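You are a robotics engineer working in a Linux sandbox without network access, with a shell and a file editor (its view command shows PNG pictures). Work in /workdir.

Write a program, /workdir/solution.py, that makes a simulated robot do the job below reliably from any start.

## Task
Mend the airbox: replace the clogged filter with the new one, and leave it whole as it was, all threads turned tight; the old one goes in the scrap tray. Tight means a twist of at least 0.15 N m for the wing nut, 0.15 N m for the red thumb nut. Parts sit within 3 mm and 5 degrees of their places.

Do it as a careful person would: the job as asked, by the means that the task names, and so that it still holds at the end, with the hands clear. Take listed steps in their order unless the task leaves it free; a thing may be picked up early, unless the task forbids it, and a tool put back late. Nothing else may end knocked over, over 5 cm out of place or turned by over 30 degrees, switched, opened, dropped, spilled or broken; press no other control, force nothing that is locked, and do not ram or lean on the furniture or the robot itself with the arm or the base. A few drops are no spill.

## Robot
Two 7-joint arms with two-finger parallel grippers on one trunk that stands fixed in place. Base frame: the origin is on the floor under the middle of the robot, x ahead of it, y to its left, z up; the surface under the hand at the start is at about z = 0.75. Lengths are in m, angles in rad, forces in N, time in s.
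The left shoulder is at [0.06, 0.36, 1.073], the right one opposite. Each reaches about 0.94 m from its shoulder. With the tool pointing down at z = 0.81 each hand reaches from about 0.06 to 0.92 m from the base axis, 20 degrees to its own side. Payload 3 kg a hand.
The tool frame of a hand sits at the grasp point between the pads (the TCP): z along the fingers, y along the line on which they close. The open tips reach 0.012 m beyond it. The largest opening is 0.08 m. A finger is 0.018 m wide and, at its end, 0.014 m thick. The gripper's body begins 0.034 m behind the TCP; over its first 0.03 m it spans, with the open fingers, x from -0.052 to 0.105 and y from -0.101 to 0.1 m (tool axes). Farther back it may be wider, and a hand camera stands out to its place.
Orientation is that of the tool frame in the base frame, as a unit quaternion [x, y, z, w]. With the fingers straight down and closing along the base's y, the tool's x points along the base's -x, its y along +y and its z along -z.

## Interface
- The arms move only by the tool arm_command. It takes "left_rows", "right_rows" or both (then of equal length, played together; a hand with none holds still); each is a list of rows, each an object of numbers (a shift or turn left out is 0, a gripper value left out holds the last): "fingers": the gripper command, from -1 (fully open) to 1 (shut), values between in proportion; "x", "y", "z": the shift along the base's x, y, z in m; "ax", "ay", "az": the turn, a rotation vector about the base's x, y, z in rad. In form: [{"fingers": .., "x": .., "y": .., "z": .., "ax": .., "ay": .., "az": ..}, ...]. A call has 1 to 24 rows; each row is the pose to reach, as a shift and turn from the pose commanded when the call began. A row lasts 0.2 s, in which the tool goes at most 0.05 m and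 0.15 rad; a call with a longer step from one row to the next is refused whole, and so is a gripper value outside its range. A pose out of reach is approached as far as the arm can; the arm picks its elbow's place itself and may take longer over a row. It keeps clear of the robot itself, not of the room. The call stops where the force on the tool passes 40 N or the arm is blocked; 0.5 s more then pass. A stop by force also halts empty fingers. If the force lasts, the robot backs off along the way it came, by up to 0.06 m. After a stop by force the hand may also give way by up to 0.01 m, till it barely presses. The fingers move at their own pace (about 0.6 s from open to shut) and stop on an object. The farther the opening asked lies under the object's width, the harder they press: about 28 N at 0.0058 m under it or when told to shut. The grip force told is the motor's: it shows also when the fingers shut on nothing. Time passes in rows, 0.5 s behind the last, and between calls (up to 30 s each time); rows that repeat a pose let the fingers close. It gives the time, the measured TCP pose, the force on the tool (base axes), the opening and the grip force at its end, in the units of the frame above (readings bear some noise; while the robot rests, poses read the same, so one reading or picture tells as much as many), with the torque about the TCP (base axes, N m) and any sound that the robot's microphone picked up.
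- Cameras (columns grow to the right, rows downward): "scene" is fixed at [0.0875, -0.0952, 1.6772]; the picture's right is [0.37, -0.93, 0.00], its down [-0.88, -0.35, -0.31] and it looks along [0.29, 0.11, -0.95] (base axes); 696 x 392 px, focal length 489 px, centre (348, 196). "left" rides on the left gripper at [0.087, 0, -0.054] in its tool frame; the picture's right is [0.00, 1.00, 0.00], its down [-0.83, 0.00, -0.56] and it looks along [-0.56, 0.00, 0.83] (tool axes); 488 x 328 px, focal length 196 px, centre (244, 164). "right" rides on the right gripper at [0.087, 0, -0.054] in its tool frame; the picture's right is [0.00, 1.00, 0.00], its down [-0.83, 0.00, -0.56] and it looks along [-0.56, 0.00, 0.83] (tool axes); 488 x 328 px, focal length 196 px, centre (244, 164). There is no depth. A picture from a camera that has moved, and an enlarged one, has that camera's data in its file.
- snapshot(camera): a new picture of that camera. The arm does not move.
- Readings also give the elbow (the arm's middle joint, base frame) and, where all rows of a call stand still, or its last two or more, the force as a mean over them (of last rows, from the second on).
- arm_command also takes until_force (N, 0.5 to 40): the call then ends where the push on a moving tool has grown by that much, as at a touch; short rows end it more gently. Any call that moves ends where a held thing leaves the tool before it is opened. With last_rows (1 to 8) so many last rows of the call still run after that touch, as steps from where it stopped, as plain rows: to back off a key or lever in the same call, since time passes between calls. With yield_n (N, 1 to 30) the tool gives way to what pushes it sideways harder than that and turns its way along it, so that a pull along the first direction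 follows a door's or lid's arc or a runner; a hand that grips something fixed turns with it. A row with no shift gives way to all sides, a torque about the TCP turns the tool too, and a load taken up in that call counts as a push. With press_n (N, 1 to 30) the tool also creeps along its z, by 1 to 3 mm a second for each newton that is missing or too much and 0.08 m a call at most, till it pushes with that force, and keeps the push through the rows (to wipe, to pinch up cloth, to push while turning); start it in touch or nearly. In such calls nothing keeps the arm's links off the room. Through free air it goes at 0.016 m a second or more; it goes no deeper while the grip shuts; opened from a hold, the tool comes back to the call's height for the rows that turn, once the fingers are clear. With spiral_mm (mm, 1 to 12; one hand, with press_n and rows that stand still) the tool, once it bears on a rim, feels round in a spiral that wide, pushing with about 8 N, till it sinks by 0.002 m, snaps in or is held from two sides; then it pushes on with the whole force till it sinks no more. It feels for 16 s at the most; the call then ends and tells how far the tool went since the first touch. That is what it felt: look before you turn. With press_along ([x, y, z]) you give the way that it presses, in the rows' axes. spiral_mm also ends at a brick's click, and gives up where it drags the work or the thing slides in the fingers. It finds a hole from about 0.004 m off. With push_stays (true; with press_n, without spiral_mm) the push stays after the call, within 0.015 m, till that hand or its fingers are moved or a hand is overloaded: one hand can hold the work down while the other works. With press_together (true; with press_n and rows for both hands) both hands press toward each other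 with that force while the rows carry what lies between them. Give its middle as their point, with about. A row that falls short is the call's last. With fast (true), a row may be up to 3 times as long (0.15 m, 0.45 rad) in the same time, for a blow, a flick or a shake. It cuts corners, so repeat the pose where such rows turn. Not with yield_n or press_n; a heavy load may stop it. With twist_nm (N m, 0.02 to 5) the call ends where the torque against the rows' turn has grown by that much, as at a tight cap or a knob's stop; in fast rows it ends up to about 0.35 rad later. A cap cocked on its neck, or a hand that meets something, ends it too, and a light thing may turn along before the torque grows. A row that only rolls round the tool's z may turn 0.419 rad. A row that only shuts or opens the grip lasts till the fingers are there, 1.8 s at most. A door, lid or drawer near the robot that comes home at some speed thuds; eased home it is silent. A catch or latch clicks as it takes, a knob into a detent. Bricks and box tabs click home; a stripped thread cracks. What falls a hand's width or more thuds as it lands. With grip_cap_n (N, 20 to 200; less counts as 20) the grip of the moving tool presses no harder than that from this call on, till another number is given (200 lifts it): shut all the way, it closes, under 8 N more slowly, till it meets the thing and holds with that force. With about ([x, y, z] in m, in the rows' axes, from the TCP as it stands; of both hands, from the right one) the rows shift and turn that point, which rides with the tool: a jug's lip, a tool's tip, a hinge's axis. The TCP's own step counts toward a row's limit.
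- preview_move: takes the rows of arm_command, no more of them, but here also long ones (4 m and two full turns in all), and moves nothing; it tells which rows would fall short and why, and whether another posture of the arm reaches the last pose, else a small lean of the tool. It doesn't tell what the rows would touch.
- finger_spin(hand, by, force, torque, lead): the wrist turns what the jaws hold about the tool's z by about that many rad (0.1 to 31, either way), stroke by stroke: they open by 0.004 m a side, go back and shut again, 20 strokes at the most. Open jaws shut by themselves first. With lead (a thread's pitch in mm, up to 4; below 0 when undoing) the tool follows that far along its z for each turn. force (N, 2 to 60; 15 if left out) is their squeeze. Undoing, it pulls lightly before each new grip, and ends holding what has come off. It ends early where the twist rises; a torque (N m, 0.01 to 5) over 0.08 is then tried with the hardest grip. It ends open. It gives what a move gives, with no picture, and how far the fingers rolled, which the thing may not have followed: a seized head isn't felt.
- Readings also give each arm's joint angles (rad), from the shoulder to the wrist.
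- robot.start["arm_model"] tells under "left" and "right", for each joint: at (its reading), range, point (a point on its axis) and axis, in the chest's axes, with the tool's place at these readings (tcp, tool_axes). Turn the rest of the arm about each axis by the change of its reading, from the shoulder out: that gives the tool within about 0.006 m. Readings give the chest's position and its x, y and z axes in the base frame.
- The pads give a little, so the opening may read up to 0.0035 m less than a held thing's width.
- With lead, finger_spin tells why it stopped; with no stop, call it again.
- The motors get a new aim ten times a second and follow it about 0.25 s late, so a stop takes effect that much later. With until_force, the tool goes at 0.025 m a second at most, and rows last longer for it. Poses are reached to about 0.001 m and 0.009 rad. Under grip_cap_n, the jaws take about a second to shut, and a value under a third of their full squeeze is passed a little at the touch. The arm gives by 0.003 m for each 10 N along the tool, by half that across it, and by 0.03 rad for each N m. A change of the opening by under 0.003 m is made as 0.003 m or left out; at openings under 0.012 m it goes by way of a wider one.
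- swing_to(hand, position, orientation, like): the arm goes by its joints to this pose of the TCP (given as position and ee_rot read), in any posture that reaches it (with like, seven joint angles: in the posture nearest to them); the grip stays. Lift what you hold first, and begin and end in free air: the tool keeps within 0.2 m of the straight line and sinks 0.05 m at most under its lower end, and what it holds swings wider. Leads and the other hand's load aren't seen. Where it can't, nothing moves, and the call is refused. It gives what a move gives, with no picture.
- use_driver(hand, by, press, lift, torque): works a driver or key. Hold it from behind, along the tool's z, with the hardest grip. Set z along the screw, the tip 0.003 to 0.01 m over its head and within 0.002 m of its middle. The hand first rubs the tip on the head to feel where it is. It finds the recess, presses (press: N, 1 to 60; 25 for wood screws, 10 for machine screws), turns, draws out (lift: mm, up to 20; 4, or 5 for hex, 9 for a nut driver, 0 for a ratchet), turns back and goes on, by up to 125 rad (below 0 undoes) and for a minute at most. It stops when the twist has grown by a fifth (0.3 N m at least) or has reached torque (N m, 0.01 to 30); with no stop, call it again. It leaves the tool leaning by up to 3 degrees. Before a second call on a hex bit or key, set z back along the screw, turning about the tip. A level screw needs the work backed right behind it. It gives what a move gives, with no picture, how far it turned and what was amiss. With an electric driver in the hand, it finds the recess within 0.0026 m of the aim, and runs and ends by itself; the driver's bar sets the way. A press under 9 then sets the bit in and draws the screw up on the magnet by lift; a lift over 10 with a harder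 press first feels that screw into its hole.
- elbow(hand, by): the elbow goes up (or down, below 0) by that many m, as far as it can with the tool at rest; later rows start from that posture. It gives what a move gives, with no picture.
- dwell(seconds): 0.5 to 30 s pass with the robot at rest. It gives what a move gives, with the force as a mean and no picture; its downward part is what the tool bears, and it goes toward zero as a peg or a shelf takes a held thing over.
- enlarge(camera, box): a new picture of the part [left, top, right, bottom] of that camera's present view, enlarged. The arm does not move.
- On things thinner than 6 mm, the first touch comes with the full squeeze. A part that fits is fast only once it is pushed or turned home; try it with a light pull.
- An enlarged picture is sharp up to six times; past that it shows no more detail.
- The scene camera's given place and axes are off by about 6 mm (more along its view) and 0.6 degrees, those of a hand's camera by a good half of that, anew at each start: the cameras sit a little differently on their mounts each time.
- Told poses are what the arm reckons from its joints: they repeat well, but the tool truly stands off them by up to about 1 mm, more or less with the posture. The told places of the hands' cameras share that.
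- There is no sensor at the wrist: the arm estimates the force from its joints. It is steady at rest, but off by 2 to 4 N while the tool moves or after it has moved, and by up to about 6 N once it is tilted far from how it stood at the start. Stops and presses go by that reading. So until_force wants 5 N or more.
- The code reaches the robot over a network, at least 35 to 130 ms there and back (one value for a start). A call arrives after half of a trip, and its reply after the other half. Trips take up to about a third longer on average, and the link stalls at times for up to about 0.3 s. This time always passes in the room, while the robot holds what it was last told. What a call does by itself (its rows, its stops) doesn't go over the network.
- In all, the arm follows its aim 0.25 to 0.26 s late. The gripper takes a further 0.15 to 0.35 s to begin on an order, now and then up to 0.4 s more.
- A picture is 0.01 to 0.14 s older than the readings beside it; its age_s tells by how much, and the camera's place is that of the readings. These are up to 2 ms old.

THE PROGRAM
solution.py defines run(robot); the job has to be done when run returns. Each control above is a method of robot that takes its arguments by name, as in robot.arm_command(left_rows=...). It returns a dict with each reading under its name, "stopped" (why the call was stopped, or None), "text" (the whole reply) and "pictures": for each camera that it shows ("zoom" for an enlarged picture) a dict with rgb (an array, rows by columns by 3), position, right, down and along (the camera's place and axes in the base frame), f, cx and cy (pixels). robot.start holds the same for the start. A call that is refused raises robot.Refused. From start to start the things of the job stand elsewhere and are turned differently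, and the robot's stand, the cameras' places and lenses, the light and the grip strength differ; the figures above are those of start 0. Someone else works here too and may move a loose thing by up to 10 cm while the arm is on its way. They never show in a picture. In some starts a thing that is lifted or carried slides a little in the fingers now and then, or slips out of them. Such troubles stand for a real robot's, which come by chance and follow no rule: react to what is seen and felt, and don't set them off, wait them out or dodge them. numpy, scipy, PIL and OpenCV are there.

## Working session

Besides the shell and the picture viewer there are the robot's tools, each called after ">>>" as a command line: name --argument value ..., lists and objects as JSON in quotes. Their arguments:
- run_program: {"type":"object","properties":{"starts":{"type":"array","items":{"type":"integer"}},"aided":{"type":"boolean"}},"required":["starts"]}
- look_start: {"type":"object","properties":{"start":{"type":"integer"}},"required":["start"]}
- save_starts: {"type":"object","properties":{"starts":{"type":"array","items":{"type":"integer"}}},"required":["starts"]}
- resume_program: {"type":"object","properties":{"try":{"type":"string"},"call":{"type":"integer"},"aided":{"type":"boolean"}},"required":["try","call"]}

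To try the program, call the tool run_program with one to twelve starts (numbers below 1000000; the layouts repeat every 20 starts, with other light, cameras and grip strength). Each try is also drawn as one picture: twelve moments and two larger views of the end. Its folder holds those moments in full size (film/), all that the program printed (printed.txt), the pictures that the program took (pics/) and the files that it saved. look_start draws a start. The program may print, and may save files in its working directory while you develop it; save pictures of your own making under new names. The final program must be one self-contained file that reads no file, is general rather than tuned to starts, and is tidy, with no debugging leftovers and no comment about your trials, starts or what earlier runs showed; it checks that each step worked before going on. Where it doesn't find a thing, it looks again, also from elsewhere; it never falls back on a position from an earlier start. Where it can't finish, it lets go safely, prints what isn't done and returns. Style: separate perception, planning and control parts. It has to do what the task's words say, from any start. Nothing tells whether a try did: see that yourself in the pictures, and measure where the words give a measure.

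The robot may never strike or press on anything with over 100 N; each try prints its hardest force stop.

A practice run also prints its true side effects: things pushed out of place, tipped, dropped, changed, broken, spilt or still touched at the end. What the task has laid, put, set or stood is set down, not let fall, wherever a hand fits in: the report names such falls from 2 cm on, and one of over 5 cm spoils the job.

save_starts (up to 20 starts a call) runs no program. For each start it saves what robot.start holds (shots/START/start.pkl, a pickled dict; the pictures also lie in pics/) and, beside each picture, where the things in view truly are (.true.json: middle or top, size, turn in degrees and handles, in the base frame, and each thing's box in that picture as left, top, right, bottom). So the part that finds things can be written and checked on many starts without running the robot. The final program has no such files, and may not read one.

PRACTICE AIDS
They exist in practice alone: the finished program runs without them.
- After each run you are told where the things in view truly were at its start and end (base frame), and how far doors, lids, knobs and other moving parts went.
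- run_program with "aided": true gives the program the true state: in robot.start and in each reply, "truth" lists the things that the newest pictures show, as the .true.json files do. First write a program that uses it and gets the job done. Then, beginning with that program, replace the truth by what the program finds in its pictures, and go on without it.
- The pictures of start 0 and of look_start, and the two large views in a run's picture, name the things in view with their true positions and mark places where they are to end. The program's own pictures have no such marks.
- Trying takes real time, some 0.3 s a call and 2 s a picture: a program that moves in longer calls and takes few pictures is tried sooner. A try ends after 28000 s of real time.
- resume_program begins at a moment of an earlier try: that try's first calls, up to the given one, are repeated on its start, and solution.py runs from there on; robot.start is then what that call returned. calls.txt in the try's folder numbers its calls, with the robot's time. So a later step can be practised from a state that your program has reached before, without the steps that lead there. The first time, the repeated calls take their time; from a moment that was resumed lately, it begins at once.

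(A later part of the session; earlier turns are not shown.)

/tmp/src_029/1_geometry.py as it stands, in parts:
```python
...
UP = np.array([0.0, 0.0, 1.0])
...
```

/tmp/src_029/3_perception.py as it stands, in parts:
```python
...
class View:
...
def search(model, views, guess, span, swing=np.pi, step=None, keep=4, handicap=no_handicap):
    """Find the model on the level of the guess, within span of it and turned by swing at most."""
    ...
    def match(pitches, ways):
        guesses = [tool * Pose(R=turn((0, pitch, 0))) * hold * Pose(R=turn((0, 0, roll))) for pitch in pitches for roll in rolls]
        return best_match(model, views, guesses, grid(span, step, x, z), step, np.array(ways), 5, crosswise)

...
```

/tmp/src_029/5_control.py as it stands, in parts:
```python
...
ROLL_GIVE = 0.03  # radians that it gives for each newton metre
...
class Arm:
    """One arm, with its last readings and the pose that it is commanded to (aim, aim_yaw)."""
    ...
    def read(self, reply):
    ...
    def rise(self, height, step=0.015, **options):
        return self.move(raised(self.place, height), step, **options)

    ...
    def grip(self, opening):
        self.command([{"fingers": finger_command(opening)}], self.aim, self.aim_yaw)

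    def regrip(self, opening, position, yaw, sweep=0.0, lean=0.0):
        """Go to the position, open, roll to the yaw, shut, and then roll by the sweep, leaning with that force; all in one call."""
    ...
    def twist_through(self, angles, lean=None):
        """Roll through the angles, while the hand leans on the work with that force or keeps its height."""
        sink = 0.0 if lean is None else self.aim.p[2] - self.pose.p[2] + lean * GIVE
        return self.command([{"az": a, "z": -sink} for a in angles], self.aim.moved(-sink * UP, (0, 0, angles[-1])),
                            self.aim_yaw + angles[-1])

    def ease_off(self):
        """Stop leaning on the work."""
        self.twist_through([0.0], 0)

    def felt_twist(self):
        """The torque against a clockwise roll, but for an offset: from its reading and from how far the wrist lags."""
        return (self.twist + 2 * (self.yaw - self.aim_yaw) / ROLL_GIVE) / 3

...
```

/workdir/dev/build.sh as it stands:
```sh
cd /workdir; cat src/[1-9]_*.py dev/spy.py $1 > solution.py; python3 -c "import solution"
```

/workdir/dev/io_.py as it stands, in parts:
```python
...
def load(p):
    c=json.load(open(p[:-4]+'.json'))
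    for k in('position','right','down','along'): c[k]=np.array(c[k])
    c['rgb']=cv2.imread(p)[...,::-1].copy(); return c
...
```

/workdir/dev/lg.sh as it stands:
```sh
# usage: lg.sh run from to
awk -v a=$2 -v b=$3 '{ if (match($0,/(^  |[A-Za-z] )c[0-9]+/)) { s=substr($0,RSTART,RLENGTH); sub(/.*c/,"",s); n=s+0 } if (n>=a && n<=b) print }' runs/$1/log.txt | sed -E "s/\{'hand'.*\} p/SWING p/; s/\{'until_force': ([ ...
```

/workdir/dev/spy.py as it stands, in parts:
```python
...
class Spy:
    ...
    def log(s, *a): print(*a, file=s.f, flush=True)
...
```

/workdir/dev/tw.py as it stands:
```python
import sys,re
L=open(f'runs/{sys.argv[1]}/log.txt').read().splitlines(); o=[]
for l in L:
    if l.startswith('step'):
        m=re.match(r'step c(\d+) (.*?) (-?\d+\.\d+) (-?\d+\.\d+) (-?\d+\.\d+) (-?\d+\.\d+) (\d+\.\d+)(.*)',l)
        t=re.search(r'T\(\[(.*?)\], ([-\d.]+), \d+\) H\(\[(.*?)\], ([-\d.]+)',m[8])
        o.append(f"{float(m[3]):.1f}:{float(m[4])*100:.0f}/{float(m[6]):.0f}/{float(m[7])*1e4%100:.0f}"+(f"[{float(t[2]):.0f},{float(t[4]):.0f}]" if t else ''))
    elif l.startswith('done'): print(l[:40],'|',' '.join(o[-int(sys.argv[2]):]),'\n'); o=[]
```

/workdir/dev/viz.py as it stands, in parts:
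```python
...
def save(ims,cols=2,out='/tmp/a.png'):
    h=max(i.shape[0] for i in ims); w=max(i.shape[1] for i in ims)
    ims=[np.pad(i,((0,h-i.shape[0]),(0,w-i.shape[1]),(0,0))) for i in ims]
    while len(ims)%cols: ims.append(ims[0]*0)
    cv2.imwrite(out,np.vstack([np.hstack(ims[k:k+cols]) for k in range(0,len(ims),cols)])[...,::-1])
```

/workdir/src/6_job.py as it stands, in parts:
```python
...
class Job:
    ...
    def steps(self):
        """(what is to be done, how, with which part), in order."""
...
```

```bash
cd /workdir; ls runs/030_start86; cat runs/030_start86/printed.txt; for s in 84 85 86; do python3 dev/tw.py 030_start$s 17; done
```

```text
calls.txt
film
film.png
log.txt
pics
printed.txt
solution.py
states.pkl
views.pkl
The wing nut bears 0.31 N m.
The right thumb nut bears 0.30 N m.
The left thumb nut bears 0.19 N m.
The airbox is mended.
cpu 60
done c425 wing nut 0.2882 T([0.517, 0.00 | 1.9:-2/5/22 1.8:-4/7/22 1.6:2/6/22 1.5:-9/5/21 1.3:5/6/21 1.2:7/4/18 1.1:-8/5/15 0.9:7/7/13 0.8:8/4/13 0.6:3/5/12 0.5:7/4/12 0.3:22/8/12[53,-101] 0.3:24/3/12[49,-101] 0.2:25/4/11[45,-101] 0.1:25/5/11[42,-101] 0.1:29/1/11[38,-101] 0.0:38/3/11[35,-101] 

done c570 right thumb nut 0.2015 T([0.50 | 2.0:5/6/6 1.8:-4/5/6 1.7:-1/6/6 1.5:10/4/5[-81,-102] 1.5:5/5/5 1.3:-1/7/5 1.2:17/6/5[-101,-102] 1.1:20/5/2[-105,-102] 1.1:16/5/2[-108,-102] 1.0:27/7/1[-111,-102] 99.0:18/4/0[-112,-102] 99.0:11/3/97[-112,-102] 99.0:10/3/96[-112,-102] 99.0:19/2/95[-112,-102] 99.0:7/2/94[-112,-102] 99.0:21/1/93[-114,-102] 99.0:23/0/92[-117,-102] 

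done c677 left thumb nut 0.2664 T([0.533 | 2.2:6/4/5 2.1:5/4/5 2.0:-1/5/4 1.8:9/4/4[-82,-102] 1.8:11/5/4[-86,-102] 1.7:-2/2/4 1.5:2/3/3 1.4:-4/2/3 1.3:7/4/3 1.1:21/5/3[-122,-102] 1.1:19/3/2[-126,-102] 1.0:24/2/2[-130,-102] 0.9:34/2/2[-133,-102] 99.0:16/2/2[-133,-102] 99.0:35/1/1[-135,-102] 99.0:22/0/0[-138,-102] 99.0:33/1/0[-138,-102] 

done c439 wing nut 0.2819 T([0.472, -0.0 | 1.8:6/6/29 1.6:2/7/28 1.5:1/6/28 1.3:4/7/28 1.2:13/8/28[83,-92] 1.1:1/6/27 1.0:3/5/23 0.8:0/6/20 0.7:12/7/18[80,-92] 0.6:13/6/18[77,-92] 0.6:13/6/18[73,-92] 0.5:9/8/18[69,-92] 0.4:21/6/18[66,-92] 0.3:29/6/18[62,-92] 0.3:22/6/18[58,-92] 0.2:25/7/17[55,-92] 0.1:37/5/17[51,-92] 

done c576 right thumb nut 0.3140 T([0.46 | 2.4:-6/7/7 2.2:-3/8/7 2.1:0/6/7 2.0:-6/6/6 1.8:-7/6/6 1.7:-9/8/6 1.5:-1/6/6 1.4:17/8/5[52,-92] 1.3:18/7/5[48,-92] 1.3:12/8/5[44,-92] 1.2:25/6/5[40,-92] 1.1:13/6/4[36,-92] 1.1:27/6/4[33,-92] 99.0:39/4/6[29,-92] 99.0:43/4/6[25,-92] 99.0:18/1/4[24,-92] 99.0:26/3/3[24,-92] 

done c696 left thumb nut 0.2044 T([0.475 | 1.8:7/5/4 1.7:-6/5/4 1.5:-6/7/3 1.4:4/4/3 1.3:12/5/3[2,-92] 1.2:4/5/2 1.1:15/4/1[-7,-92] 1.0:18/5/0[-10,-92] 0.9:13/3/0[-13,-92] 0.8:36/6/99[-15,-92] 99.0:21/4/2[-16,-93] 99.0:17/5/0[-16,-93] 99.0:9/4/99[-16,-93] 99.0:11/2/98[-16,-93] 99.0:8/3/97[-16,-93] 99.0:16/3/96[-16,-93] 99.0:8/2/95[-17,-93] 

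done c452 wing nut 0.3072 T([0.342, -0.0 | 1.8:7/9/25 1.6:-4/10/24 1.5:-6/10/24 1.3:5/8/23 1.2:9/8/19[83,-100] 1.1:-5/9/17 1.0:-1/8/17 0.8:14/8/15[80,-100] 0.8:7/8/14 0.6:14/8/14[69,-101] 0.6:9/7/13[66,-101] 0.5:9/6/13[62,-101] 0.4:8/7/13 0.3:25/6/13[51,-101] 0.2:26/7/12[47,-101] 0.1:32/8/12[44,-101] 0.1:41/7/12[40,-101] 

done c595 right thumb nut 0.2951 T([0.32 | 2.4:7/8/10 2.2:-5/10/10 2.1:1/9/9 2.0:-11/9/9 1.8:3/9/9 1.7:-6/10/9 1.5:-4/9/8 1.4:-4/8/8 1.3:3/9/8 1.1:16/9/7[42,-101] 1.1:26/7/7[38,-101] 1.0:23/9/3[35,-101] 0.9:39/11/2[32,-101] 99.0:30/4/98[30,-101] 99.0:27/6/0[27,-101] 99.0:34/2/99[27,-101] 99.0:27/2/98[27,-101] 

done c716 left thumb nut 0.1919 T([0.357 | 1.5:8/7/1 1.3:3/6/1 1.2:0/7/1 1.1:20/6/0[-108,-102] 1.0:11/6/98[-108,-102] 0.9:1/6/96 0.8:12/6/93[-109,-102] 0.7:30/5/93[-111,-102] 0.6:13/5/92[-115,-102] 0.6:23/6/91[-118,-102] 99.0:18/3/0[-118,-102] 99.0:21/5/98[-118,-102] 99.0:15/4/97[-119,-102] 99.0:22/4/95[-119,-102] 99.0:10/2/94[-119,-102] 99.0:5/3/95[-119,-102] 99.0:24/2/94[-119,-102] 
```

```bash
cd /workdir && cat dev/t31.py; python3 dev/t31.py 030 | head -40
```

```text
import glob,re,sys,numpy as np,collections
np.set_printoptions(precision=1,suppress=True,linewidth=200)
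E=collections.defaultdict(list); D=collections.defaultdict(list); Ms=[]
for d in [d for a in sys.argv[1:] for d in sorted(glob.glob(f'runs/{a}_start*'))]:
    L=open(d+'/log.txt').read().splitlines(); cur=None; calls=[]
    for i,l in enumerate(L):
        m=re.match(r'rise c\d+ (.*?) at.*err\[(.*?)\]',l)
        if m: E[m[1].split()[-2]].append(float(m[2].split()[2]))
        m=re.match(r'grip c\d+ (.*?) \[',l)
        if m:
            nxt=[x for x in L[i+1:i+8] if x.startswith('  c')]
            for k,x in enumerate(nxt[:-1]):
                if ' n1  p' in x and k>=2:
                    g=lambda x:(float(re.search(r'F\[.*?, .*?, (.*?)\]',x)[1]),float(re.search(r'p\[.*?, .*?, (.*?)\]',x)[1]))
                    a,b=g(x),g(nxt[k+1])
                    if b[1]-a[1]>0.015: D[m[1].split()[-1 if 'nut' not in m[1] else -2]].append(b[0]-a[0])
                    break
        if l.startswith('felt'):
            f=[x for x in L[i-6:i] if x.startswith('fit')][-1]; Ms.append(d[5:8]+d[14:]+' '+re.sub(r' c\d+| nut|thumb ','',f[3:]+' ->'+l[4:]))
for k,v in E.items(): print('rise err',k,len(v),np.percentile(v,[0,2,16,50,84,98,100]))
for k,v in D.items(): print('lift dF',k,len(v),np.percentile(v,[0,2,16,50,84,98,100]),np.sort(v)[:5])
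print('\n'.join(Ms))
rise err thumb 72 [-0.4 -0.3 -0.1  0.1  0.8  1.6  2.3]
rise err wing 36 [-0.5 -0.4 -0.2  0.1  0.4  0.6  0.8]
lift dF thumb 51 [-9.1 -8.3 -2.5 -1.4 -0.4  2.3  2.6] [-9.1 -8.3 -7.7 -4.6 -3.3]
lift dF cover 24 [-5.3 -5.3 -4.2 -2.  -1.   0.1  0.2] [-5.3 -5.3 -4.9 -4.8 -3.9]
lift dF wing 24 [-3.3 -3.  -2.5 -1.6 -0.5  1.2  1.2] [-3.3 -2.7 -2.7 -2.6 -2.5]
lift dF plate 24 [-4.9 -4.6 -3.2 -1.6 -0.7 -0.1 -0.1] [-4.9 -4.2 -3.3 -3.3 -3.1]
lift dF filter 24 [-3.9 -3.8 -2.7 -2.  -0.2  0.6  0.7] [-3.9 -3.6 -3.3 -2.8 -2.7]
03078  right nut 0.0044 [0.14 0.36] -> right nut -0.0008 [-4.16 -0.94]
03080  wing 0.0045 [ 0.27 -0.35] -> wing -0.0016 [ 1.37 -3.45]
03080  right nut 0.0037 [0.98 0.13] -> right nut -0.0012 [ 0.68 -3.47]
03081  right nut 0.0040 [0.21 0.11] -> right nut -0.0016 [-3.19 -1.29]
03082  wing 0.0066 [0.18 0.65] -> wing 0.0007 [-0.22  1.25]
03083  left nut 0.0048 [0.28 0.14] -> left nut -0.0005 [-2.62  0.74]
03087  right nut 0.0047 [ 0.38 -0.23] -> right nut -0.0004 [ 0.98 -3.83]
```

```bash
cd /workdir && cat > dev/t32.py <<'E'
import glob,re,sys,pickle,numpy as np
for d in [d for a in sys.argv[1:] for d in sorted(glob.glob(f'runs/{a}_start*'))]:
    V=pickle.load(open(d+'/views.pkl','rb'))
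    t0=V[0]['truth']
    th=sorted([t for t in t0 if 'thumb' in t['name']],key=lambda t:t['centre'][1]); h=[t for t in t0 if 'housing' in t['name'] or 'cover' in t['name']]
    L=open(d+'/log.txt').read().splitlines(); o=[]; ser=[]
    for l in L:
        if l.startswith('step'):
            m=re.match(r'step c(\d+) (.*?) (-?\d+\.\d+) (-?\d+\.\d+) (-?\d+\.\d+) (-?\d+\.\d+) (\d+\.\d+)(.*)',l)
            t=re.search(r'T\(\[(.*?)\], ([-\d.]+), \d+\) H\(\[(.*?)\], ([-\d.]+)',m[8])
            ser.append((float(m[3]),float(m[4]),(float(t[2])-float(t[4])) if t else None))
        elif l.startswith('done'):
            k=[s for s in ser if s[2] is not None]
            if 'thumb' in l and k: o.append(f"{l.split()[2]} end {k[-1][2]%360:.0f} tw {l.split()[5][:4]}")
            ser=[]
    print(d[5:],[(round((t['yaw']-h[0]['yaw'])%360)) for t in th],o)
E
python3 dev/t32.py 030; python3 - <<'E'
import pickle
V=pickle.load(open('/workdir/runs/030_start86/views.pkl','rb'))
for t in V[0]['truth']: print(t)
E
sed -n '/^def thumb_nut_model/,/^def /p' src/2_models.py
```

```text
030_start76 [0, 0] ['right end 337 tw 0.31', 'left end 354 tw 0.26']
030_start77 [0, 0] ['right end 341 tw 0.19', 'left end 336 tw 0.25']
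030_start78 [0, 0] ['right end 355 tw 0.24', 'left end 40 tw 0.26']
030_start79 [0, 0] ['right end 323 tw 0.25', 'left end 306 tw 0.35']
030_start80 [0, 0] ['right end 346 tw 0.29', 'left end 355 tw 0.23']
030_start81 [0, 0] ['right end 353 tw 0.22', 'left end 334 tw 0.36']
030_start82 [0, 0] ['right end 343 tw 0.21', 'left end 353 tw 0.25']
030_start83 [0, 0] ['right end 0 tw 0.27', 'left end 336 tw 0.24']
030_start84 [0, 0] ['right end 345 tw 0.20', 'left end 324 tw 0.26']
030_start85 [0, 0] ['right end 116 tw 0.31', 'left end 76 tw 0.20']
030_start86 [0, 0] ['right end 128 tw 0.29', 'left end 343 tw 0.19']
030_start87 [0, 0] ['right end 325 tw 0.31']
{'name': 'air filter housing', 'centre': [0.358, -0.081, 0.795], 'size': [0.21, 0.168, 0.09], 'yaw': -100.0, 'tilt': 0, 'foot_top_z': [0.75, 0.84]}
{'name': 'new filter', 'centre': [0.355, -0.277, 0.779], 'size': [0.084, 0.082, 0.058], 'yaw': -106.0, 'tilt': 0, 'foot_top_z': [0.75, 0.808]}
{'name': 'housing cover', 'centre': [0.344, -0.079, 0.836], 'size': [0.21, 0.14, 0.032], 'yaw': -100.0, 'tilt': 0, 'foot_top_z': [0.82, 0.852]}
{'name': 'red thumb nut', 'centre': [0.359, 0.0, 0.833], 'size': [0.024, 0.024, 0.018], 'yaw': -100.0, 'tilt': 0, 'foot_top_z': [0.824, 0.842]}
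{'name': 'red thumb nut', 'centre': [0.33, -0.157, 0.833], 'size': [0.024, 0.024, 0.018], 'yaw': -100.0, 'tilt': 0, 'foot_top_z': [0.824, 0.842]}
{'name': 'scrap tray', 'top': [0.391, 0.166, 0.754], 'size': [0.119, 0.119], 'yaw': -86.0}
{'name': 'airbox leaflet', 'centre': [0.607, -0.136, 0.883], 'size': [0.42, 0.193, 0.265], 'yaw': -93.0, 'tilt': 0, 'foot_top_z': [0.75, 1.015]}
def thumb_nut_model():
    solids = [Cylinder(0.012, 0.006, 0.017, flanks=8), Cylinder(0.011, 0.006, 0.018), Cylinder(0.008, 0, 0.006, flanks=5)]
    edges = [ring(0.011, 0.018), ring(0.012, 0.017), ring(0.012, 0.006), ring(0.008, 0, count=32)]
    paint = np.vstack([ring(0.01, z, count=10)[0] for z in (0.008, 0.017)])
    rests = [(0, 0, 1), (np.pi / 2, 0, 24), (1.08, 0, 24), (np.pi, 0, 1)]
    return Model(solids, edges, tint="red", paint=paint, rests=rests)


def wing_nut_model():
```

```bash
cd /workdir && sh dev/lg.sh 030_start86 694 718 190 | cut -c1-200; sh dev/lg.sh 030_start86 582 596 190 | cut -c1-200
```

```text
step c694 left thumb nut 0.7000 0.2978 0.2800 4.6000 0.8393 T([0.359,-0.002,0.833],-111.0,0) H([0.356,-0.083],-102.0)
  c695 t1099 n2  p[0.3596,-0.0016,0.8392] y0.81 F[3.2,-1.4,4.8] w0.0225 g34.6 q0.2,0.1  
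step c696 left thumb nut 0.6300 0.1317 0.3700 4.8000 0.8392 T([0.359,-0.002,0.833],-115.0,0) H([0.356,-0.083],-102.0)
  c697 t1100 n2  p[0.3596,-0.0016,0.8391] y0.74 F[3.3,-2.8,6.2] w0.0225 g35.1 q0.2,0.1  
step c698 left thumb nut 0.5600 0.2299 0.3100 6.2000 0.8391 T([0.359,-0.002,0.833],-118.0,0) H([0.356,-0.083],-102.0)
  c699 t1101 n1  p[0.3588,-0.0017,0.8391] y0.74 F[3.0,0.3,-0.5] w0.0225 g35.2 q0.2,0.1  
  c700 t1105 n11  p[0.3578,-0.0025,0.8401] y-2.59 F[1.5,-0.6,-1.9] w0.0228 g35.1 q0.2,0.5  
  c701 t1106 n2  p[0.3583,-0.0023,0.84] y-2.66 F[0.8,-2.7,3.1] w0.023 g34.7 q0.2,0.5  
step c702 left thumb nut 99.0000 0.1773 0.2700 3.1000 0.8400 T([0.357,-0.003,0.833],-118.0,0) H([0.354,-0.084],-102.0)
  c703 t1107 n2  p[0.359,-0.0022,0.8398] y-2.74 F[0.9,-4.1,4.8] w0.023 g34.9 q0.2,0.5  
step c704 left thumb nut 99.0000 0.2060 0.3300 4.8000 0.8398 T([0.357,-0.003,0.833],-118.0,0) H([0.354,-0.084],-102.0)
  c705 t1108 n2  p[0.3587,-0.0025,0.8397] y-2.83 F[1.2,-2.4,3.6] w0.023 g34.8 q0.2,0.5  
step c706 left thumb nut 99.0000 0.1542 0.4100 3.6000 0.8397 T([0.357,-0.003,0.833],-119.0,0) H([0.354,-0.084],-102.0)
  c707 t1110 n2  p[0.3591,-0.0025,0.8395] y-2.90 F[3.2,-4.0,4.1] w0.023 g35.1 q0.2,0.5  
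step c708 left thumb nut 99.0000 0.2221 0.3900 4.1000 0.8395 T([0.357,-0.003,0.833],-119.0,0) H([0.354,-0.084],-102.0)
  c709 t1111 n2  p[0.3588,-0.0027,0.8394] y-2.99 F[2.6,-2.6,2.0] w0.023 g34.7 q0.2,0.4  
step c710 left thumb nut 99.0000 0.0991 0.1800 2.0000 0.8394 T([0.357,-0.003,0.833],-119.0,0) H([0.354,-0.084],-102.0)
  c711 t1112 n2  p[0.3588,-0.0024,0.8395] y-3.07 F[0.3,-1.8,2.7] w0.023 g35.5 q0.2,0.4  
step c712 left thumb nut 99.0000 0.0466 0.0300 2.7000 0.8395 T([0.357,-0.003,0.833],-119.0,0) H([0.354,-0.084],-102.0)
  c713 t1113 n2  p[0.3589,-0.0025,0.8394] y-3.14 F[0.2,-1.6,2.4] w0.0228 g35.2 q0.2,0.4  
step c714 left thumb nut 99.0000 0.2357 0.2000 2.4000 0.8394 T([0.357,-0.003,0.833],-119.0,0) H([0.354,-0.084],-102.0)
  c715 t1114 n1  p[0.3587,-0.0024,0.8394] y-3.14 F[3.0,-0.5,-1.1] w0.0228 g35.3 q0.2,0.4  
done c716 left thumb nut 0.1919 T([0.357,-0.003,0.833],-119.0,0) H([0.354,-0.084],-102.0)
  c717 t1115 n1  p[0.3586,-0.0024,0.8394] y3.13 F[0.5,0.2,-1.3] w0.0359 g0.0 q0.2,0.4  
  c718 t1116 n4  p[0.3578,-0.0025,0.8842] y3.13 F[1.4,-1.3,-1.6] w0.0359 g0.1 q0.1,0.5  
  c582 t941 n2  p[0.3269,-0.159,0.8402] y0.81 F[-1.1,-4.3,10.7] w0.0225 g35.7 q-0.1,0.2  
step c583 right thumb nut 0.9100 0.3868 0.3500 10.7000 0.8402 T([0.327,-0.159,0.833],32.0,0) H([0.356,-0.083],-101.0)
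  c584 t942 n1  p[0.3267,-0.1594,0.8402] y0.80 F[0.5,1.7,0.8] w0.0225 g35.1 q-0.1,0.2  
  c585 t946 n10  p[0.3265,-0.1595,0.8399] y-2.88 F[1.8,-2.2,-0.5] w0.0225 g34.7 q-0.1,-0.0  
  c586 t947 n2  p[0.3268,-0.1594,0.8398] y-2.96 F[0.6,-1.6,4.2] w0.0225 g34.5 q-0.1,-0.0  
step c587 right thumb nut 99.0000 0.3009 0.3700 4.2000 0.8398 T([0.327,-0.159,0.833],30.0,0) H([0.356,-0.083],-101.0)
  c588 t948 n2  p[0.327,-0.1593,0.84] y-3.04 F[0.5,-2.3,5.6] w0.0223 g34.7 q-0.1,0.0  
step c589 right thumb nut 99.0000 0.2696 0.2900 5.6000 0.8400 T([0.327,-0.159,0.833],27.0,0) H([0.356,-0.083],-101.0)
  c590 t949 n2  p[0.3273,-0.1592,0.8399] y-3.12 F[1.6,-0.9,2.0] w0.0225 g35.3 q-0.1,0.0  
step c591 right thumb nut 99.0000 0.3437 0.3800 2.0000 0.8399 T([0.327,-0.159,0.833],27.0,0) H([0.356,-0.083],-101.0)
  c592 t950 n2  p[0.3275,-0.1592,0.8398] y3.08 F[1.2,-2.7,1.8] w0.0228 g35.3 q-0.1,0.0  
step c593 right thumb nut 99.0000 0.2663 0.2800 1.8000 0.8398 T([0.327,-0.159,0.833],27.0,0) H([0.356,-0.083],-101.0)
  c594 t951 n1  p[0.3268,-0.159,0.8398] y3.08 F[1.9,-2.2,-0.6] w0.0228 g35.8 q-0.1,0.0  
done c595 right thumb nut 0.2951 T([0.326,-0.159,0.833],26.0,0) H([0.356,-0.083],-101.0)
  c596 t952 n1  p[0.3268,-0.159,0.8398] y3.08 F[0.7,-1.3,-0.8] w0.0359 g0.1 q-0.1,0.0  
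```

```bash
cd /workdir && sed -n '712,718p' runs/030_start86/calls.txt | cut -c1-200; tail -3 runs/030_start86/calls.txt | cut -c1-200; ls dev; cat dev/drop.py | head -30
```

```text
712 1111.8 s snapshot
713 1112.8 s arm_command
714 1112.9 s snapshot
715 1113.7 s arm_command
716 1113.8 s snapshot
717 1115.0 s arm_command
718 1116.4 s arm_command
733 1132.8 s elbow
734 1135.7 s arm_command
735 1137.0 s elbow
build.sh
bundle.py
drop.py
e.py
ed.py
io_.py
lg.sh
lib.py
models0.py
mont.py
ortho.py
percept.py
rec.py
sc.py
show.py
spy.py
st.py
sum.py
t1.py
t10.py
t11.py
t12.py
t13.py
t14.py
t15.py
t16.py
t17.py
t18.py
t19.py
t2.py
t20.py
t21.py
t22.py
t23.py
t24.py
t25.py
t26.py
t27.py
t28.py
t29.py
t3.py
t30.py
t31.py
t32.py
t4.py
t5.py
t6.py
t7.py
t8.py
t9.py
tw.py
viz.py
x1.py
x2.py
x3.py

# ---- dev only: open the fingers now and then while carrying
DROP = dict(p=0.27, most=4, n=0, armed=False, rng=None)
_take = World.take
def _take2(self, part, hold):
    if DROP['rng'] is None: DROP['rng'] = np.random.default_rng(int(abs(self.housing.pose.p[0]) * 1e6))
    DROP['armed'] = DROP['n'] < DROP['most'] and DROP['rng'].random() < DROP['p'] * (0.4 if JOB.handler.in_doubt else 1); _take(self, part, hold)
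World.take = _take2
_move = Arm.move
def _move2(self, goal, step=0.035, **o):
    w = JOB.world; goal = np.array(goal, float)
    if w.held and DROP['armed'] and step == 0.03 and np.linalg.norm((goal - self.place)[:2]) > 0.08:
        for _ in range(20):
            at = self.place + DROP['rng'].uniform(0.1, 1) * (goal - self.place); loc = np.abs(w.housing.pose.local(at[:3]))
            if not (w.held is w.wing_nut and loc[0] < .085 and loc[1] < .12): break
        else: return _move(self, goal, step, **o)
        DROP['armed'] = False; DROP['n'] += 1; _move(self, at, step); part = w.held
        SPY.log('INJECT', part.name, at.round(3).tolist())
        d = (goal - at)[:3]; d = d / (np.linalg.norm(d) + 1e-9) * min(0.012, np.linalg.norm(d)); f = finger_command(0.011 if part.spread else self.opening + 0.004)
        self.command([dict(x=d[0] * k / 2, y=d[1] * k / 2, fingers=f) for k in (1, 2, 3)], self.aim.moved(1.5 * d * (1, 1, 0)), self.aim_yaw)
        self.grip(part.width + 0.009 if part.spread else 0.0); return False
    return _move(self, goal, step, **o)
Arm.move = _move2
```

```bash
cd /workdir && cat > dev/x4.py <<'E'

def run(robot):
    arm = Arm(robot, "right")
    def show(tag):
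        T = robot.snapshot(camera='right')['truth']
        n = min((t for t in T if 'thumb' in t['name']), key=lambda t: np.linalg.norm(np.array(t['centre'][:2]) - arm.pose.p[:2]))
        h = [t for t in T if 'housing' in t['name']][0]
        print(tag, 'nut', n['yaw'], 'box', h['yaw'], 'rel', (n['yaw'] - h['yaw']) % 360, f"z{arm.pose.p[2]:.4f} F{arm.push:.0f} w{arm.opening} yaw{arm.yaw:.2f} tw{arm.felt_twist():.2f}", arm.stopped or '')
    show('start')
    P = arm.pose.p.copy(); P[2] = 0.840
    def hold(yaw, dz=0, dx=0):
        arm.ease_off(); arm.regrip(0.036, P + (dx * np.cos(yaw), dx * np.sin(yaw), dz), yaw)
    y0 = arm.middle_yaw + 1.5
    hold(y0); show('regrip')
    arm.twist_through(steps(0, -0.5, 0.1), 2); show('slow .1 lean2')
    hold(y0); arm.twist_through(steps(0, -0.8, 0.2), 2); show('.2 lean2')
    hold(y0); arm.twist_through(steps(0, -1.2, 0.4), 2); show('.4 lean2')
    hold(y0); arm.twist_through(steps(0, -1.2, 0.4), 6); show('.4 lean6')
    hold(y0, -0.002); arm.twist_through(steps(0, -1.2, 0.4), 2); show('.4 lean2 low')
    hold(y0, 0.003); arm.twist_through(steps(0, -1.2, 0.4), 2); show('.4 lean2 high')
    hold(y0, 0, 0.003); arm.twist_through(steps(0, -0.6, 0.2), 2); show('.2 lean2 x+3')
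    hold(y0); r = robot.finger_spin(hand='right', by=1.0, force=60, torque=0.3); arm.read(r); print(r['text'][-500:]); show('spin')
E
sh dev/build.sh dev/x4.py
```

```text
(no output)
```

>>> resume_program --try "030_start86" --call 715 --aided true

```text
start 86: the program ran to its end; ended at 1166 s after 34 calls; force stops 0; side effects: none; picture: runs/031_start86/film.png
truly, at the start (base frame, m): air filter housing middle [0.358, -0.081, 0.795], turned -100.0 degrees; new filter middle [0.355, -0.277, 0.779], turned -106.0 degrees; housing cover middle [0.344, -0.079, 0.836], turned -100.0 degrees; red thumb nut middle [0.359, 0.0, 0.833], turned -100.0 degrees; red thumb nut middle [0.33, -0.157, 0.833], turned -100.0 degrees; scrap tray top [0.391, 0.166, 0.754], turned -86.0 degrees; scrap tray middle [0.391, 0.166, 0.765], turned -86.0 degrees; airbox leaflet middle [0.607, -0.136, 0.883], turned -93.0 degrees
truly, at the end (base frame, m): air filter housing middle [0.406, 0.063, 0.795], turned 44.0 degrees; housing cover middle [0.415, 0.053, 0.836], turned 44.0 degrees; red thumb nut middle [0.358, -0.002, 0.833], turned 16.0 degrees; red thumb nut middle [0.474, 0.108, 0.833], turned 172.0 degrees; clogged filter middle [0.566, 0.173, 0.783], turned -71.0 degrees; scrap tray top [0.576, 0.17, 0.754], turned -75.0 degrees; airbox leaflet middle [0.617, -0.147, 0.883], turned -95.0 degrees; scrap tray middle [0.576, 0.17, 0.765], turned -75.0 degrees
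start nut -119.0 box -102.0 rel 343.0 z0.8392 F-1 w0.0228 yaw3.14 tw0.06 
regrip nut -119.0 box -102.0 rel 343.0 z0.8395 F-1 w0.023 yaw3.33 tw-0.13 
slow .1 lean2 nut -125.0 box -108.0 rel 343.0 z0.8396 F-2 w0.0225 yaw2.84 tw0.01 
.2 lean2 nut -142.0 box -125.0 rel 343.0 z0.8404 F-1 w0.0225 yaw2.53 tw-0.04 
.4 lean2 nut 159.0 box 178.0 rel 341.0 z0.8401 F-1 w0.023 yaw2.13 tw-0.09 
.4 lean6 nut 111.0 box 134.0 rel 337.0 z0.8401 F1 w0.0228 yaw2.14 tw-0.02 
.4 lean2 low nut 62.0 box 87.0 rel 335.0 z0.8380 F-1 w0.0228 yaw2.13 tw-0.11 
.4 lean2 high nut 22.0 box 49.0 rel 333.0 z0.8436 F-1 w0.0228 yaw2.14 tw-0.05 
.2 lean2 x+3 nut 16.0 box 44.0 rel 332.0 z0.8406 F1 w0.023 yaw2.73 tw-0.01 
e_rot: [1.0, -0.031, 0.0, 0.0]
right_contact_force: [0.5, -0.8, -0.2]
right_mean force: [0.49, -0.76, -0.19]
right_moment: [0.23, -0.12, -0.03]
right_grip_width: 0.0366
right_grip_force: 0.1
right_joint angles: [0.426, 0.234, 0.415, 2.508, -0.227, 0.428, -2.042]
right_elbow: [0.1798, -0.2689, 1.363]
chest position: [0.0001, -0.0001, 1.0729]
chest axes: [[1.0, 0.0, 0.0], [0.0, 1.0, 0.0], [0.0, 0.0, 1.0]]
fingers rolled: 0.017
strokes: 2
stopped: the twist at the wrist rose to the torque asked for
spin nut 16.0 box 44.0 rel 332.0 z0.8400 F-0 w0.0366 yaw3.08 tw-5.79 the twist at the wrist rose to the torque asked for
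```

```bash
cd /workdir && cat > dev/x4.py <<'E'

def run(robot):
    arm = Arm(robot, "right")
    def show(tag):
        T = robot.snapshot(camera='right')['truth']
        n = min((t for t in T if 'thumb' in t['name']), key=lambda t: np.linalg.norm(np.array(t['centre'][:2]) - arm.pose.p[:2]))
        h = [t for t in T if 'housing' in t['name']][0]
        print(tag, 'box', h['yaw'], 'rel', (n['yaw'] - h['yaw']) % 360, f"z{arm.pose.p[2]:.4f} F{arm.push:.0f} w{arm.opening} tw{arm.felt_twist():.2f}", arm.stopped or '')
    show('start')
    P = arm.pose.p.copy(); P[2] = 0.8385
    y0 = arm.middle_yaw + 1.5
    def hold(L):
        arm.ease_off(); arm.regrip(0.036, P, y0); arm.grip(0.028)
        arm.rise(-0.008, 0.001, until_force=6); print(' touch', arm.pose.p[2], arm.push, (arm.stopped or '')[:30])
        arm.twist_through([0.0], L); arm.grip(0.0)
    hold(10); show('regrip')
    for k in range(4): arm.twist_through([-0.08] * 2); show('step')
    arm.twist_through(steps(0, -0.5, 0.1)); show('slow .1')
    arm.twist_through(steps(0, -0.8, 0.2)); show('.2')
    arm.twist_through(steps(0, -0.8, 0.4)); show('.4')
    arm.twist_through(steps(0, -0.8, 0.4)); show('.4')
    hold(15); show('regrip')
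    arm.twist_through(steps(0, -1.2, 0.4)); show('.4')
    arm.twist_through(steps(0, -1.2, 0.4)); show('.4')
    arm.ease_off(); arm.regrip(0.036, P + 0.002 * UP, y0)
    for k in range(6): arm.twist_through([-0.08] * 2, 4); show('free step')
E
sh dev/build.sh dev/x4.py
```

```text
(no output)
```

>>> resume_program --try "030_start86" --call 715 --aided true

```text
start 86: the program ran to its end; ended at 1156 s after 49 calls; force stops 0; side effects: ab knob1 is still touched; picture: runs/032_start86/film.png
truly, at the start (base frame, m): air filter housing middle [0.358, -0.081, 0.795], turned -100.0 degrees; new filter middle [0.355, -0.277, 0.779], turned -106.0 degrees; housing cover middle [0.344, -0.079, 0.836], turned -100.0 degrees; red thumb nut middle [0.359, 0.0, 0.833], turned -100.0 degrees; red thumb nut middle [0.33, -0.157, 0.833], turned -100.0 degrees; scrap tray top [0.391, 0.166, 0.754], turned -86.0 degrees; scrap tray middle [0.391, 0.166, 0.765], turned -86.0 degrees; airbox leaflet middle [0.607, -0.136, 0.883], turned -93.0 degrees
truly, at the end (base frame, m): air filter housing middle [0.401, 0.066, 0.795], turned 46.0 degrees; housing cover middle [0.41, 0.056, 0.836], turned 46.0 degrees; red thumb nut middle [0.355, -0.001, 0.833], turned 15.0 degrees; red thumb nut middle [0.466, 0.114, 0.833], turned 174.0 degrees; clogged filter middle [0.523, 0.216, 0.783], turned -65.0 degrees; scrap tray top [0.528, 0.218, 0.754], turned -61.0 degrees; airbox leaflet middle [0.61, -0.139, 0.883], turned -94.0 degrees; scrap tray middle [0.528, 0.218, 0.765], turned -61.0 degrees
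start box -102.0 rel 343.0 z0.8392 F-1 w0.0228 tw0.06 
 touch 0.8363 -0.7 stopped in row 6 (right hand):
regrip box -102.0 rel 343.0 z0.8362 F9 w0.023 tw0.02 
step box -103.0 rel 343.0 z0.8362 F6 w0.023 tw0.18 
step box -106.0 rel 343.0 z0.8362 F6 w0.023 tw0.24 
step box -106.0 rel 342.0 z0.8362 F4 w0.0228 tw0.13 
step box -106.0 rel 342.0 z0.8363 F7 w0.0225 tw0.19 
slow .1 box -125.0 rel 342.0 z0.8363 F2 w0.0223 tw0.35 
.2 box -164.0 rel 340.0 z0.8363 F8 w0.0225 tw0.41 
.4 box 150.0 rel 341.0 z0.8363 F7 w0.0225 tw0.40 
.4 box 105.0 rel 340.0 z0.8363 F5 w0.0225 tw0.23 
 touch 0.8363 -0.1 stopped in row 5 (right hand):
regrip box 105.0 rel 340.0 z0.8362 F13 w0.0223 tw0.06 
.4 box 78.0 rel 334.0 z0.8363 F11 w0.0223 tw0.28 
.4 box 48.0 rel 330.0 z0.8361 F12 w0.0232 tw0.39 
free step box 48.0 rel 330.0 z0.8400 F4 w0.0228 tw0.01 
free step box 48.0 rel 330.0 z0.8398 F3 w0.0225 tw0.07 
free step box 48.0 rel 330.0 z0.8397 F3 w0.0225 tw0.33 
free step box 46.0 rel 330.0 z0.8397 F6 w0.0223 tw0.45 
free step box 46.0 rel 329.0 z0.8396 F2 w0.0228 tw0.34 
free step box 46.0 rel 329.0 z0.8395 F1 w0.0228 tw0.30
```

```bash
cd /workdir && cat > dev/x4.py <<'E'

def run(robot):
    arm = Arm(robot, "right"); D = []
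    def rel():
        T = robot.snapshot(camera='right')['truth']
        n = min((t for t in T if 'thumb' in t['name']), key=lambda t: np.linalg.norm(np.array(t['centre'][:2]) - arm.pose.p[:2]))
        h = [t for t in T if 'housing' in t['name']][0]
        return n['yaw'] - h['yaw'], h['yaw']
    r0 = rel()[0]
    P = arm.pose.p.copy(); P[2] = 0.8405
    y0 = arm.middle_yaw + 0.3
    for rep in range(7):
        for way in (1, -1):
            arm.ease_off(); arm.regrip(0.036, P, y0 - 0.5 * way)
            for k in range(22):
                arm.twist_through([0.07 * way] * 2, 7)
                r, b = rel(); r = (r - r0 + 180) % 360 - 180
                D.append((rep, way, r, b, arm.twist, (arm.yaw - arm.aim_yaw) / ROLL_GIVE, arm.push, arm.pose.p[2]))
                if (way == 1 and r > 55) or (way == -1 and r < 2): break
    D = np.array(D); np.save('D.npy', D)
    for way in (1, -1):
        for a in range(-6, 60, 6):
            d = D[(D[:, 1] == way) & (D[:, 2] >= a) & (D[:, 2] < a + 6)]
            if len(d): print(way, a + 3, len(d), d[:, 4:6].mean(0).round(2))
    print(D[::12, 3])
E
sh dev/build.sh dev/x4.py
```

```text
(no output)
```

>>> resume_program --try "030_start86" --call 715 --aided true

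```text
start 86: the program ran to its end; ended at 1437 s after 525 calls; force stops 0; side effects: ab knob1 is still touched; picture: runs/033_start86/film.png
truly, at the start (base frame, m): air filter housing middle [0.358, -0.081, 0.795], turned -100.0 degrees; new filter middle [0.355, -0.277, 0.779], turned -106.0 degrees; housing cover middle [0.344, -0.079, 0.836], turned -100.0 degrees; red thumb nut middle [0.359, 0.0, 0.833], turned -100.0 degrees; red thumb nut middle [0.33, -0.157, 0.833], turned -100.0 degrees; scrap tray top [0.391, 0.166, 0.754], turned -86.0 degrees; scrap tray middle [0.391, 0.166, 0.765], turned -86.0 degrees; airbox leaflet middle [0.607, -0.136, 0.883], turned -93.0 degrees
truly, at the end (base frame, m): air filter housing middle [0.353, -0.084, 0.795], turned -104.0 degrees; housing cover middle [0.34, -0.08, 0.836], turned -104.0 degrees; red thumb nut middle [0.359, -0.003, 0.833], turned -120.0 degrees; red thumb nut middle [0.32, -0.159, 0.833], turned 24.0 degrees; clogged filter middle [0.392, 0.165, 0.783], turned -90.0 degrees; scrap tray top [0.391, 0.166, 0.754], turned -86.0 degrees; scrap tray middle [0.391, 0.166, 0.765], turned -86.0 degrees; airbox leaflet middle [0.607, -0.136, 0.883], turned -93.0 degrees
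1 3 27 [-0.13 -0.44]
1 9 9 [-0.14 -0.38]
1 15 12 [-0.04 -0.37]
1 21 9 [ 0.02 -0.33]
1 27 12 [ 0.06 -0.27]
1 33 9 [ 0.06 -0.32]
1 39 12 [ 0.05 -0.26]
1 45 8 [ 0.05 -0.26]
1 51 11 [ 0.05 -0.32]
1 57 6 [ 0.08 -0.26]
-1 3 17 [0.31 0.04]
-1 9 43 [ 0.2  -0.06]
-1 15 13 [ 0.16 -0.1 ]
-1 21 8 [ 0.12 -0.18]
-1 27 13 [ 0.07 -0.19]
-1 33 8 [ 0.05 -0.18]
-1 39 13 [ 0.08 -0.18]
-1 45 8 [ 0.05 -0.2 ]
-1 51 9 [ 0.07 -0.2 ]
-1 57 1 [ 0.12 -0.27]
[-102. -102. -102. -103. -103. -103. -103. -103. -103. -103. -103. -103. -103. -103. -103. -103. -103. -104. -104. -104. -104.]
```

```bash
cd /workdir && cat > dev/t33.py <<'E'
import glob,re,sys,pickle,numpy as np
R=[]
for d in [d for a in sys.argv[1:] for d in sorted(glob.glob(f'runs/{a}_start*'))]:
    L=open(d+'/log.txt').read().splitlines(); ser=[]; g=None; yaw=None
    for l in L:
        if l.startswith('  c'):
            m=re.search(r' y([-\d.]+) F.* g([\d.]+) q',l); yaw,g=float(m[1]),float(m[2])
        if l.startswith('step'):
            m=re.match(r'step c(\d+) (.*?) (-?\d+\.\d+) (-?\d+\.\d+) (-?\d+\.\d+) (-?\d+\.\d+) (\d+\.\d+)(.*)',l)
            t=re.search(r'T\(\[(.*?)\], ([-\d.]+), \d+\) H\(\[(.*?)\], ([-\d.]+)',m[8])
            ser.append((float(m[3]),float(m[4]),(float(t[2])-float(t[4])) if t else np.nan,float(t[4]) if t else np.nan,g,yaw))
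        elif l.startswith('done'):
            if 'thumb' in l and ser:
                S=np.array(ser); t=re.search(r'T\(\[(.*?)\], ([-\d.]+), \d+\) H\(\[(.*?)\], ([-\d.]+)',l)
                if t and np.isfinite(S[:,2]).any():
                    end=float(t[2])-float(t[4]); A=(S[:,2]-end+180)%360-180
                    for k in range(len(S)-2,-1,-1):
                        if np.isnan(A[k]) and S[k+1,0]<90: A[k]=A[k+1]+np.degrees(S[k,0]-S[k+1,0])
                    ok=np.isfinite(A)&(A<110); best=None
                    for seat in np.arange(5,50):
                        r=S[ok,1]-0.0088*np.maximum(seat-A[ok],0); e=np.sum((r-r.mean()*0.7)**2)
                        if best is None or e<best[0]: best=(e,seat)
                    b=S[np.isfinite(S[:,3]),3]
                    R.append((np.median(S[:,4]),best[1],float(l.split()[5]),b[0]-float(t[4]),(S[:,0]>90).sum(),d[5:]))
            ser=[]
R.sort()
for r in R: print('%.0f seat%2d felt%.2f box%3.0f n%d %s'%r[:6],end=' | ' if R.index(r)%3<2 else '\n')
E
python3 dev/t33.py 028 029 030
```

```text
28 seat23 felt0.19 box  1 n7 029_start64 | 28 seat32 felt0.25 box  3 n4 029_start64 | 29 seat40 felt0.28 box  1 n6 028_start58
29 seat22 felt0.21 box  0 n7 028_start54 | 29 seat28 felt0.22 box  0 n7 028_start58 | 29 seat32 felt0.27 box  0 n5 028_start54
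30 seat21 felt0.25 box  1 n7 029_start65 | 30 seat36 felt0.27 box  0 n4 029_start65 | 30 seat37 felt0.25 box  1 n4 030_start77
30 seat32 felt0.19 box  1 n7 030_start77 | 31 seat33 felt0.29 box  0 n4 028_start55 | 31 seat22 felt0.20 box  0 n7 030_start84
31 seat21 felt0.23 box  0 n7 028_start55 | 31 seat32 felt0.27 box  0 n4 030_start84 | 32 seat29 felt0.26 box  1 n4 030_start79
32 seat42 felt0.35 box  0 n4 030_start79 | 32 seat23 felt0.23 box  1 n7 029_start75 | 33 seat36 felt0.34 box  1 n4 029_start73
33 seat42 felt0.37 box  0 n4 029_start73 | 34 seat28 felt0.26 box  0 n7 028_start53 | 34 seat29 felt0.27 box  1 n7 028_start53
34 seat24 felt0.21 box  1 n7 030_start82 | 34 seat37 felt0.26 box  0 n4 030_start82 | 35 seat29 felt0.24 box  0 n7 030_start80
35 seat20 felt0.19 box  0 n7 030_start86 | 35 seat26 felt0.22 box  0 n7 029_start69 | 35 seat34 felt0.31 box  1 n6 028_start62
35 seat38 felt0.30 box  0 n4 030_start86 | 35 seat38 felt0.30 box  0 n6 030_start80 | 35 seat40 felt0.37 box  9 n4 030_start81
35 seat32 felt0.22 box  6 n7 030_start81 | 35 seat33 felt0.19 box  0 n7 028_start62 | 35 seat30 felt0.26 box  1 n0 029_start69
36 seat27 felt0.22 box  1 n7 029_start72 | 36 seat44 felt0.31 box  0 n4 030_start85 | 36 seat15 felt0.20 box  1 n7 030_start85
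36 seat31 felt0.25 box  0 n5 030_start83 | 36 seat36 felt0.25 box  4 n4 028_start60 | 36 seat34 felt0.26 box  0 n5 030_start78
36 seat38 felt0.27 box  0 n0 030_start83 | 36 seat22 felt0.21 box  1 n7 028_start60 | 36 seat33 felt0.24 box  1 n4 030_start78
36 seat34 felt0.28 box  0 n0 029_start72 | 37 seat40 felt0.31 box  2 n4 028_start59 | 37 seat36 felt0.31 box  1 n4 028_start59
38 seat28 felt0.27 box  0 n4 028_start63 | 38 seat39 felt0.32 box  8 n4 028_start63 | 41 seat33 felt0.27 box  1 n7 029_start67
41 seat26 felt0.22 box  6 n7 029_start67 | 42 seat28 felt0.28 box  4 n4 028_start57 | 42 seat30 felt0.28 box  2 n6 028_start57
42 seat27 felt0.27 box  0 n0 030_start76 | 42 seat38 felt0.31 box  0 n4 030_start76 | 43 seat40 felt0.31 box  4 n4 030_start87
44 seat43 felt0.30 box  7 n4 029_start70 | 44 seat39 felt0.34 box  0 n4 028_start61 | 44 seat32 felt0.28 box  1 n4 029_start70
44 seat33 felt0.30 box 10 n4 028_start61 | 
```

```bash
cd /workdir && sed -n '693,698p' runs/030_start85/calls.txt; cat > dev/x4.py <<'E'

def run(robot):
    arm = Arm(robot, "right"); D = []
    def rel():
        T = robot.snapshot(camera='right')['truth']
        n = min((t for t in T if 'thumb' in t['name']), key=lambda t: np.linalg.norm(np.array(t['centre'][:2]) - arm.pose.p[:2]))
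        h = [t for t in T if 'housing' in t['name']][0]
        return n['yaw'] - h['yaw'], h['yaw']
    r0 = rel()[0]; print(rel())
    P = arm.pose.p.copy(); P[2] = 0.8405
    for k in range(2):
        arm.twist_through([-0.25] * 2, 4); print('flick', rel(), arm.felt_twist())
    y0 = arm.middle_yaw + 0.3
    for rep in range(5):
        for way in (1, -1):
            arm.ease_off(); arm.regrip(0.036, P, y0 - 0.5 * way)
            for k in range(18):
                arm.twist_through([0.07 * way] * 2, 7)
                r, b = rel(); r = (r - r0 + 180) % 360 - 180
                D.append((rep, way, r, b, arm.twist, (arm.yaw - arm.aim_yaw) / ROLL_GIVE, arm.push, arm.pose.p[2]))
                if (way == 1 and r > 45) or (way == -1 and r < 0): break
    D = np.array(D); np.save('D.npy', D)
    for way in (1, -1):
        for a in range(-12, 48, 6):
            d = D[(D[:, 1] == way) & (D[:, 2] >= a) & (D[:, 2] < a + 6)]
            if len(d): print(way, a + 3, len(d), d[:, 4:6].mean(0).round(2))
    print(rel())
    for k in range(2):
        arm.twist_through([-0.25] * 2, 4); print('flick', rel(), arm.felt_twist())
E
sh dev/build.sh dev/x4.py
```

```text
693 1041.9 s arm_command
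694 1041.9 s snapshot
695 1042.7 s arm_command
696 1042.7 s snapshot
697 1043.9 s arm_command
698 1045.2 s arm_command
```

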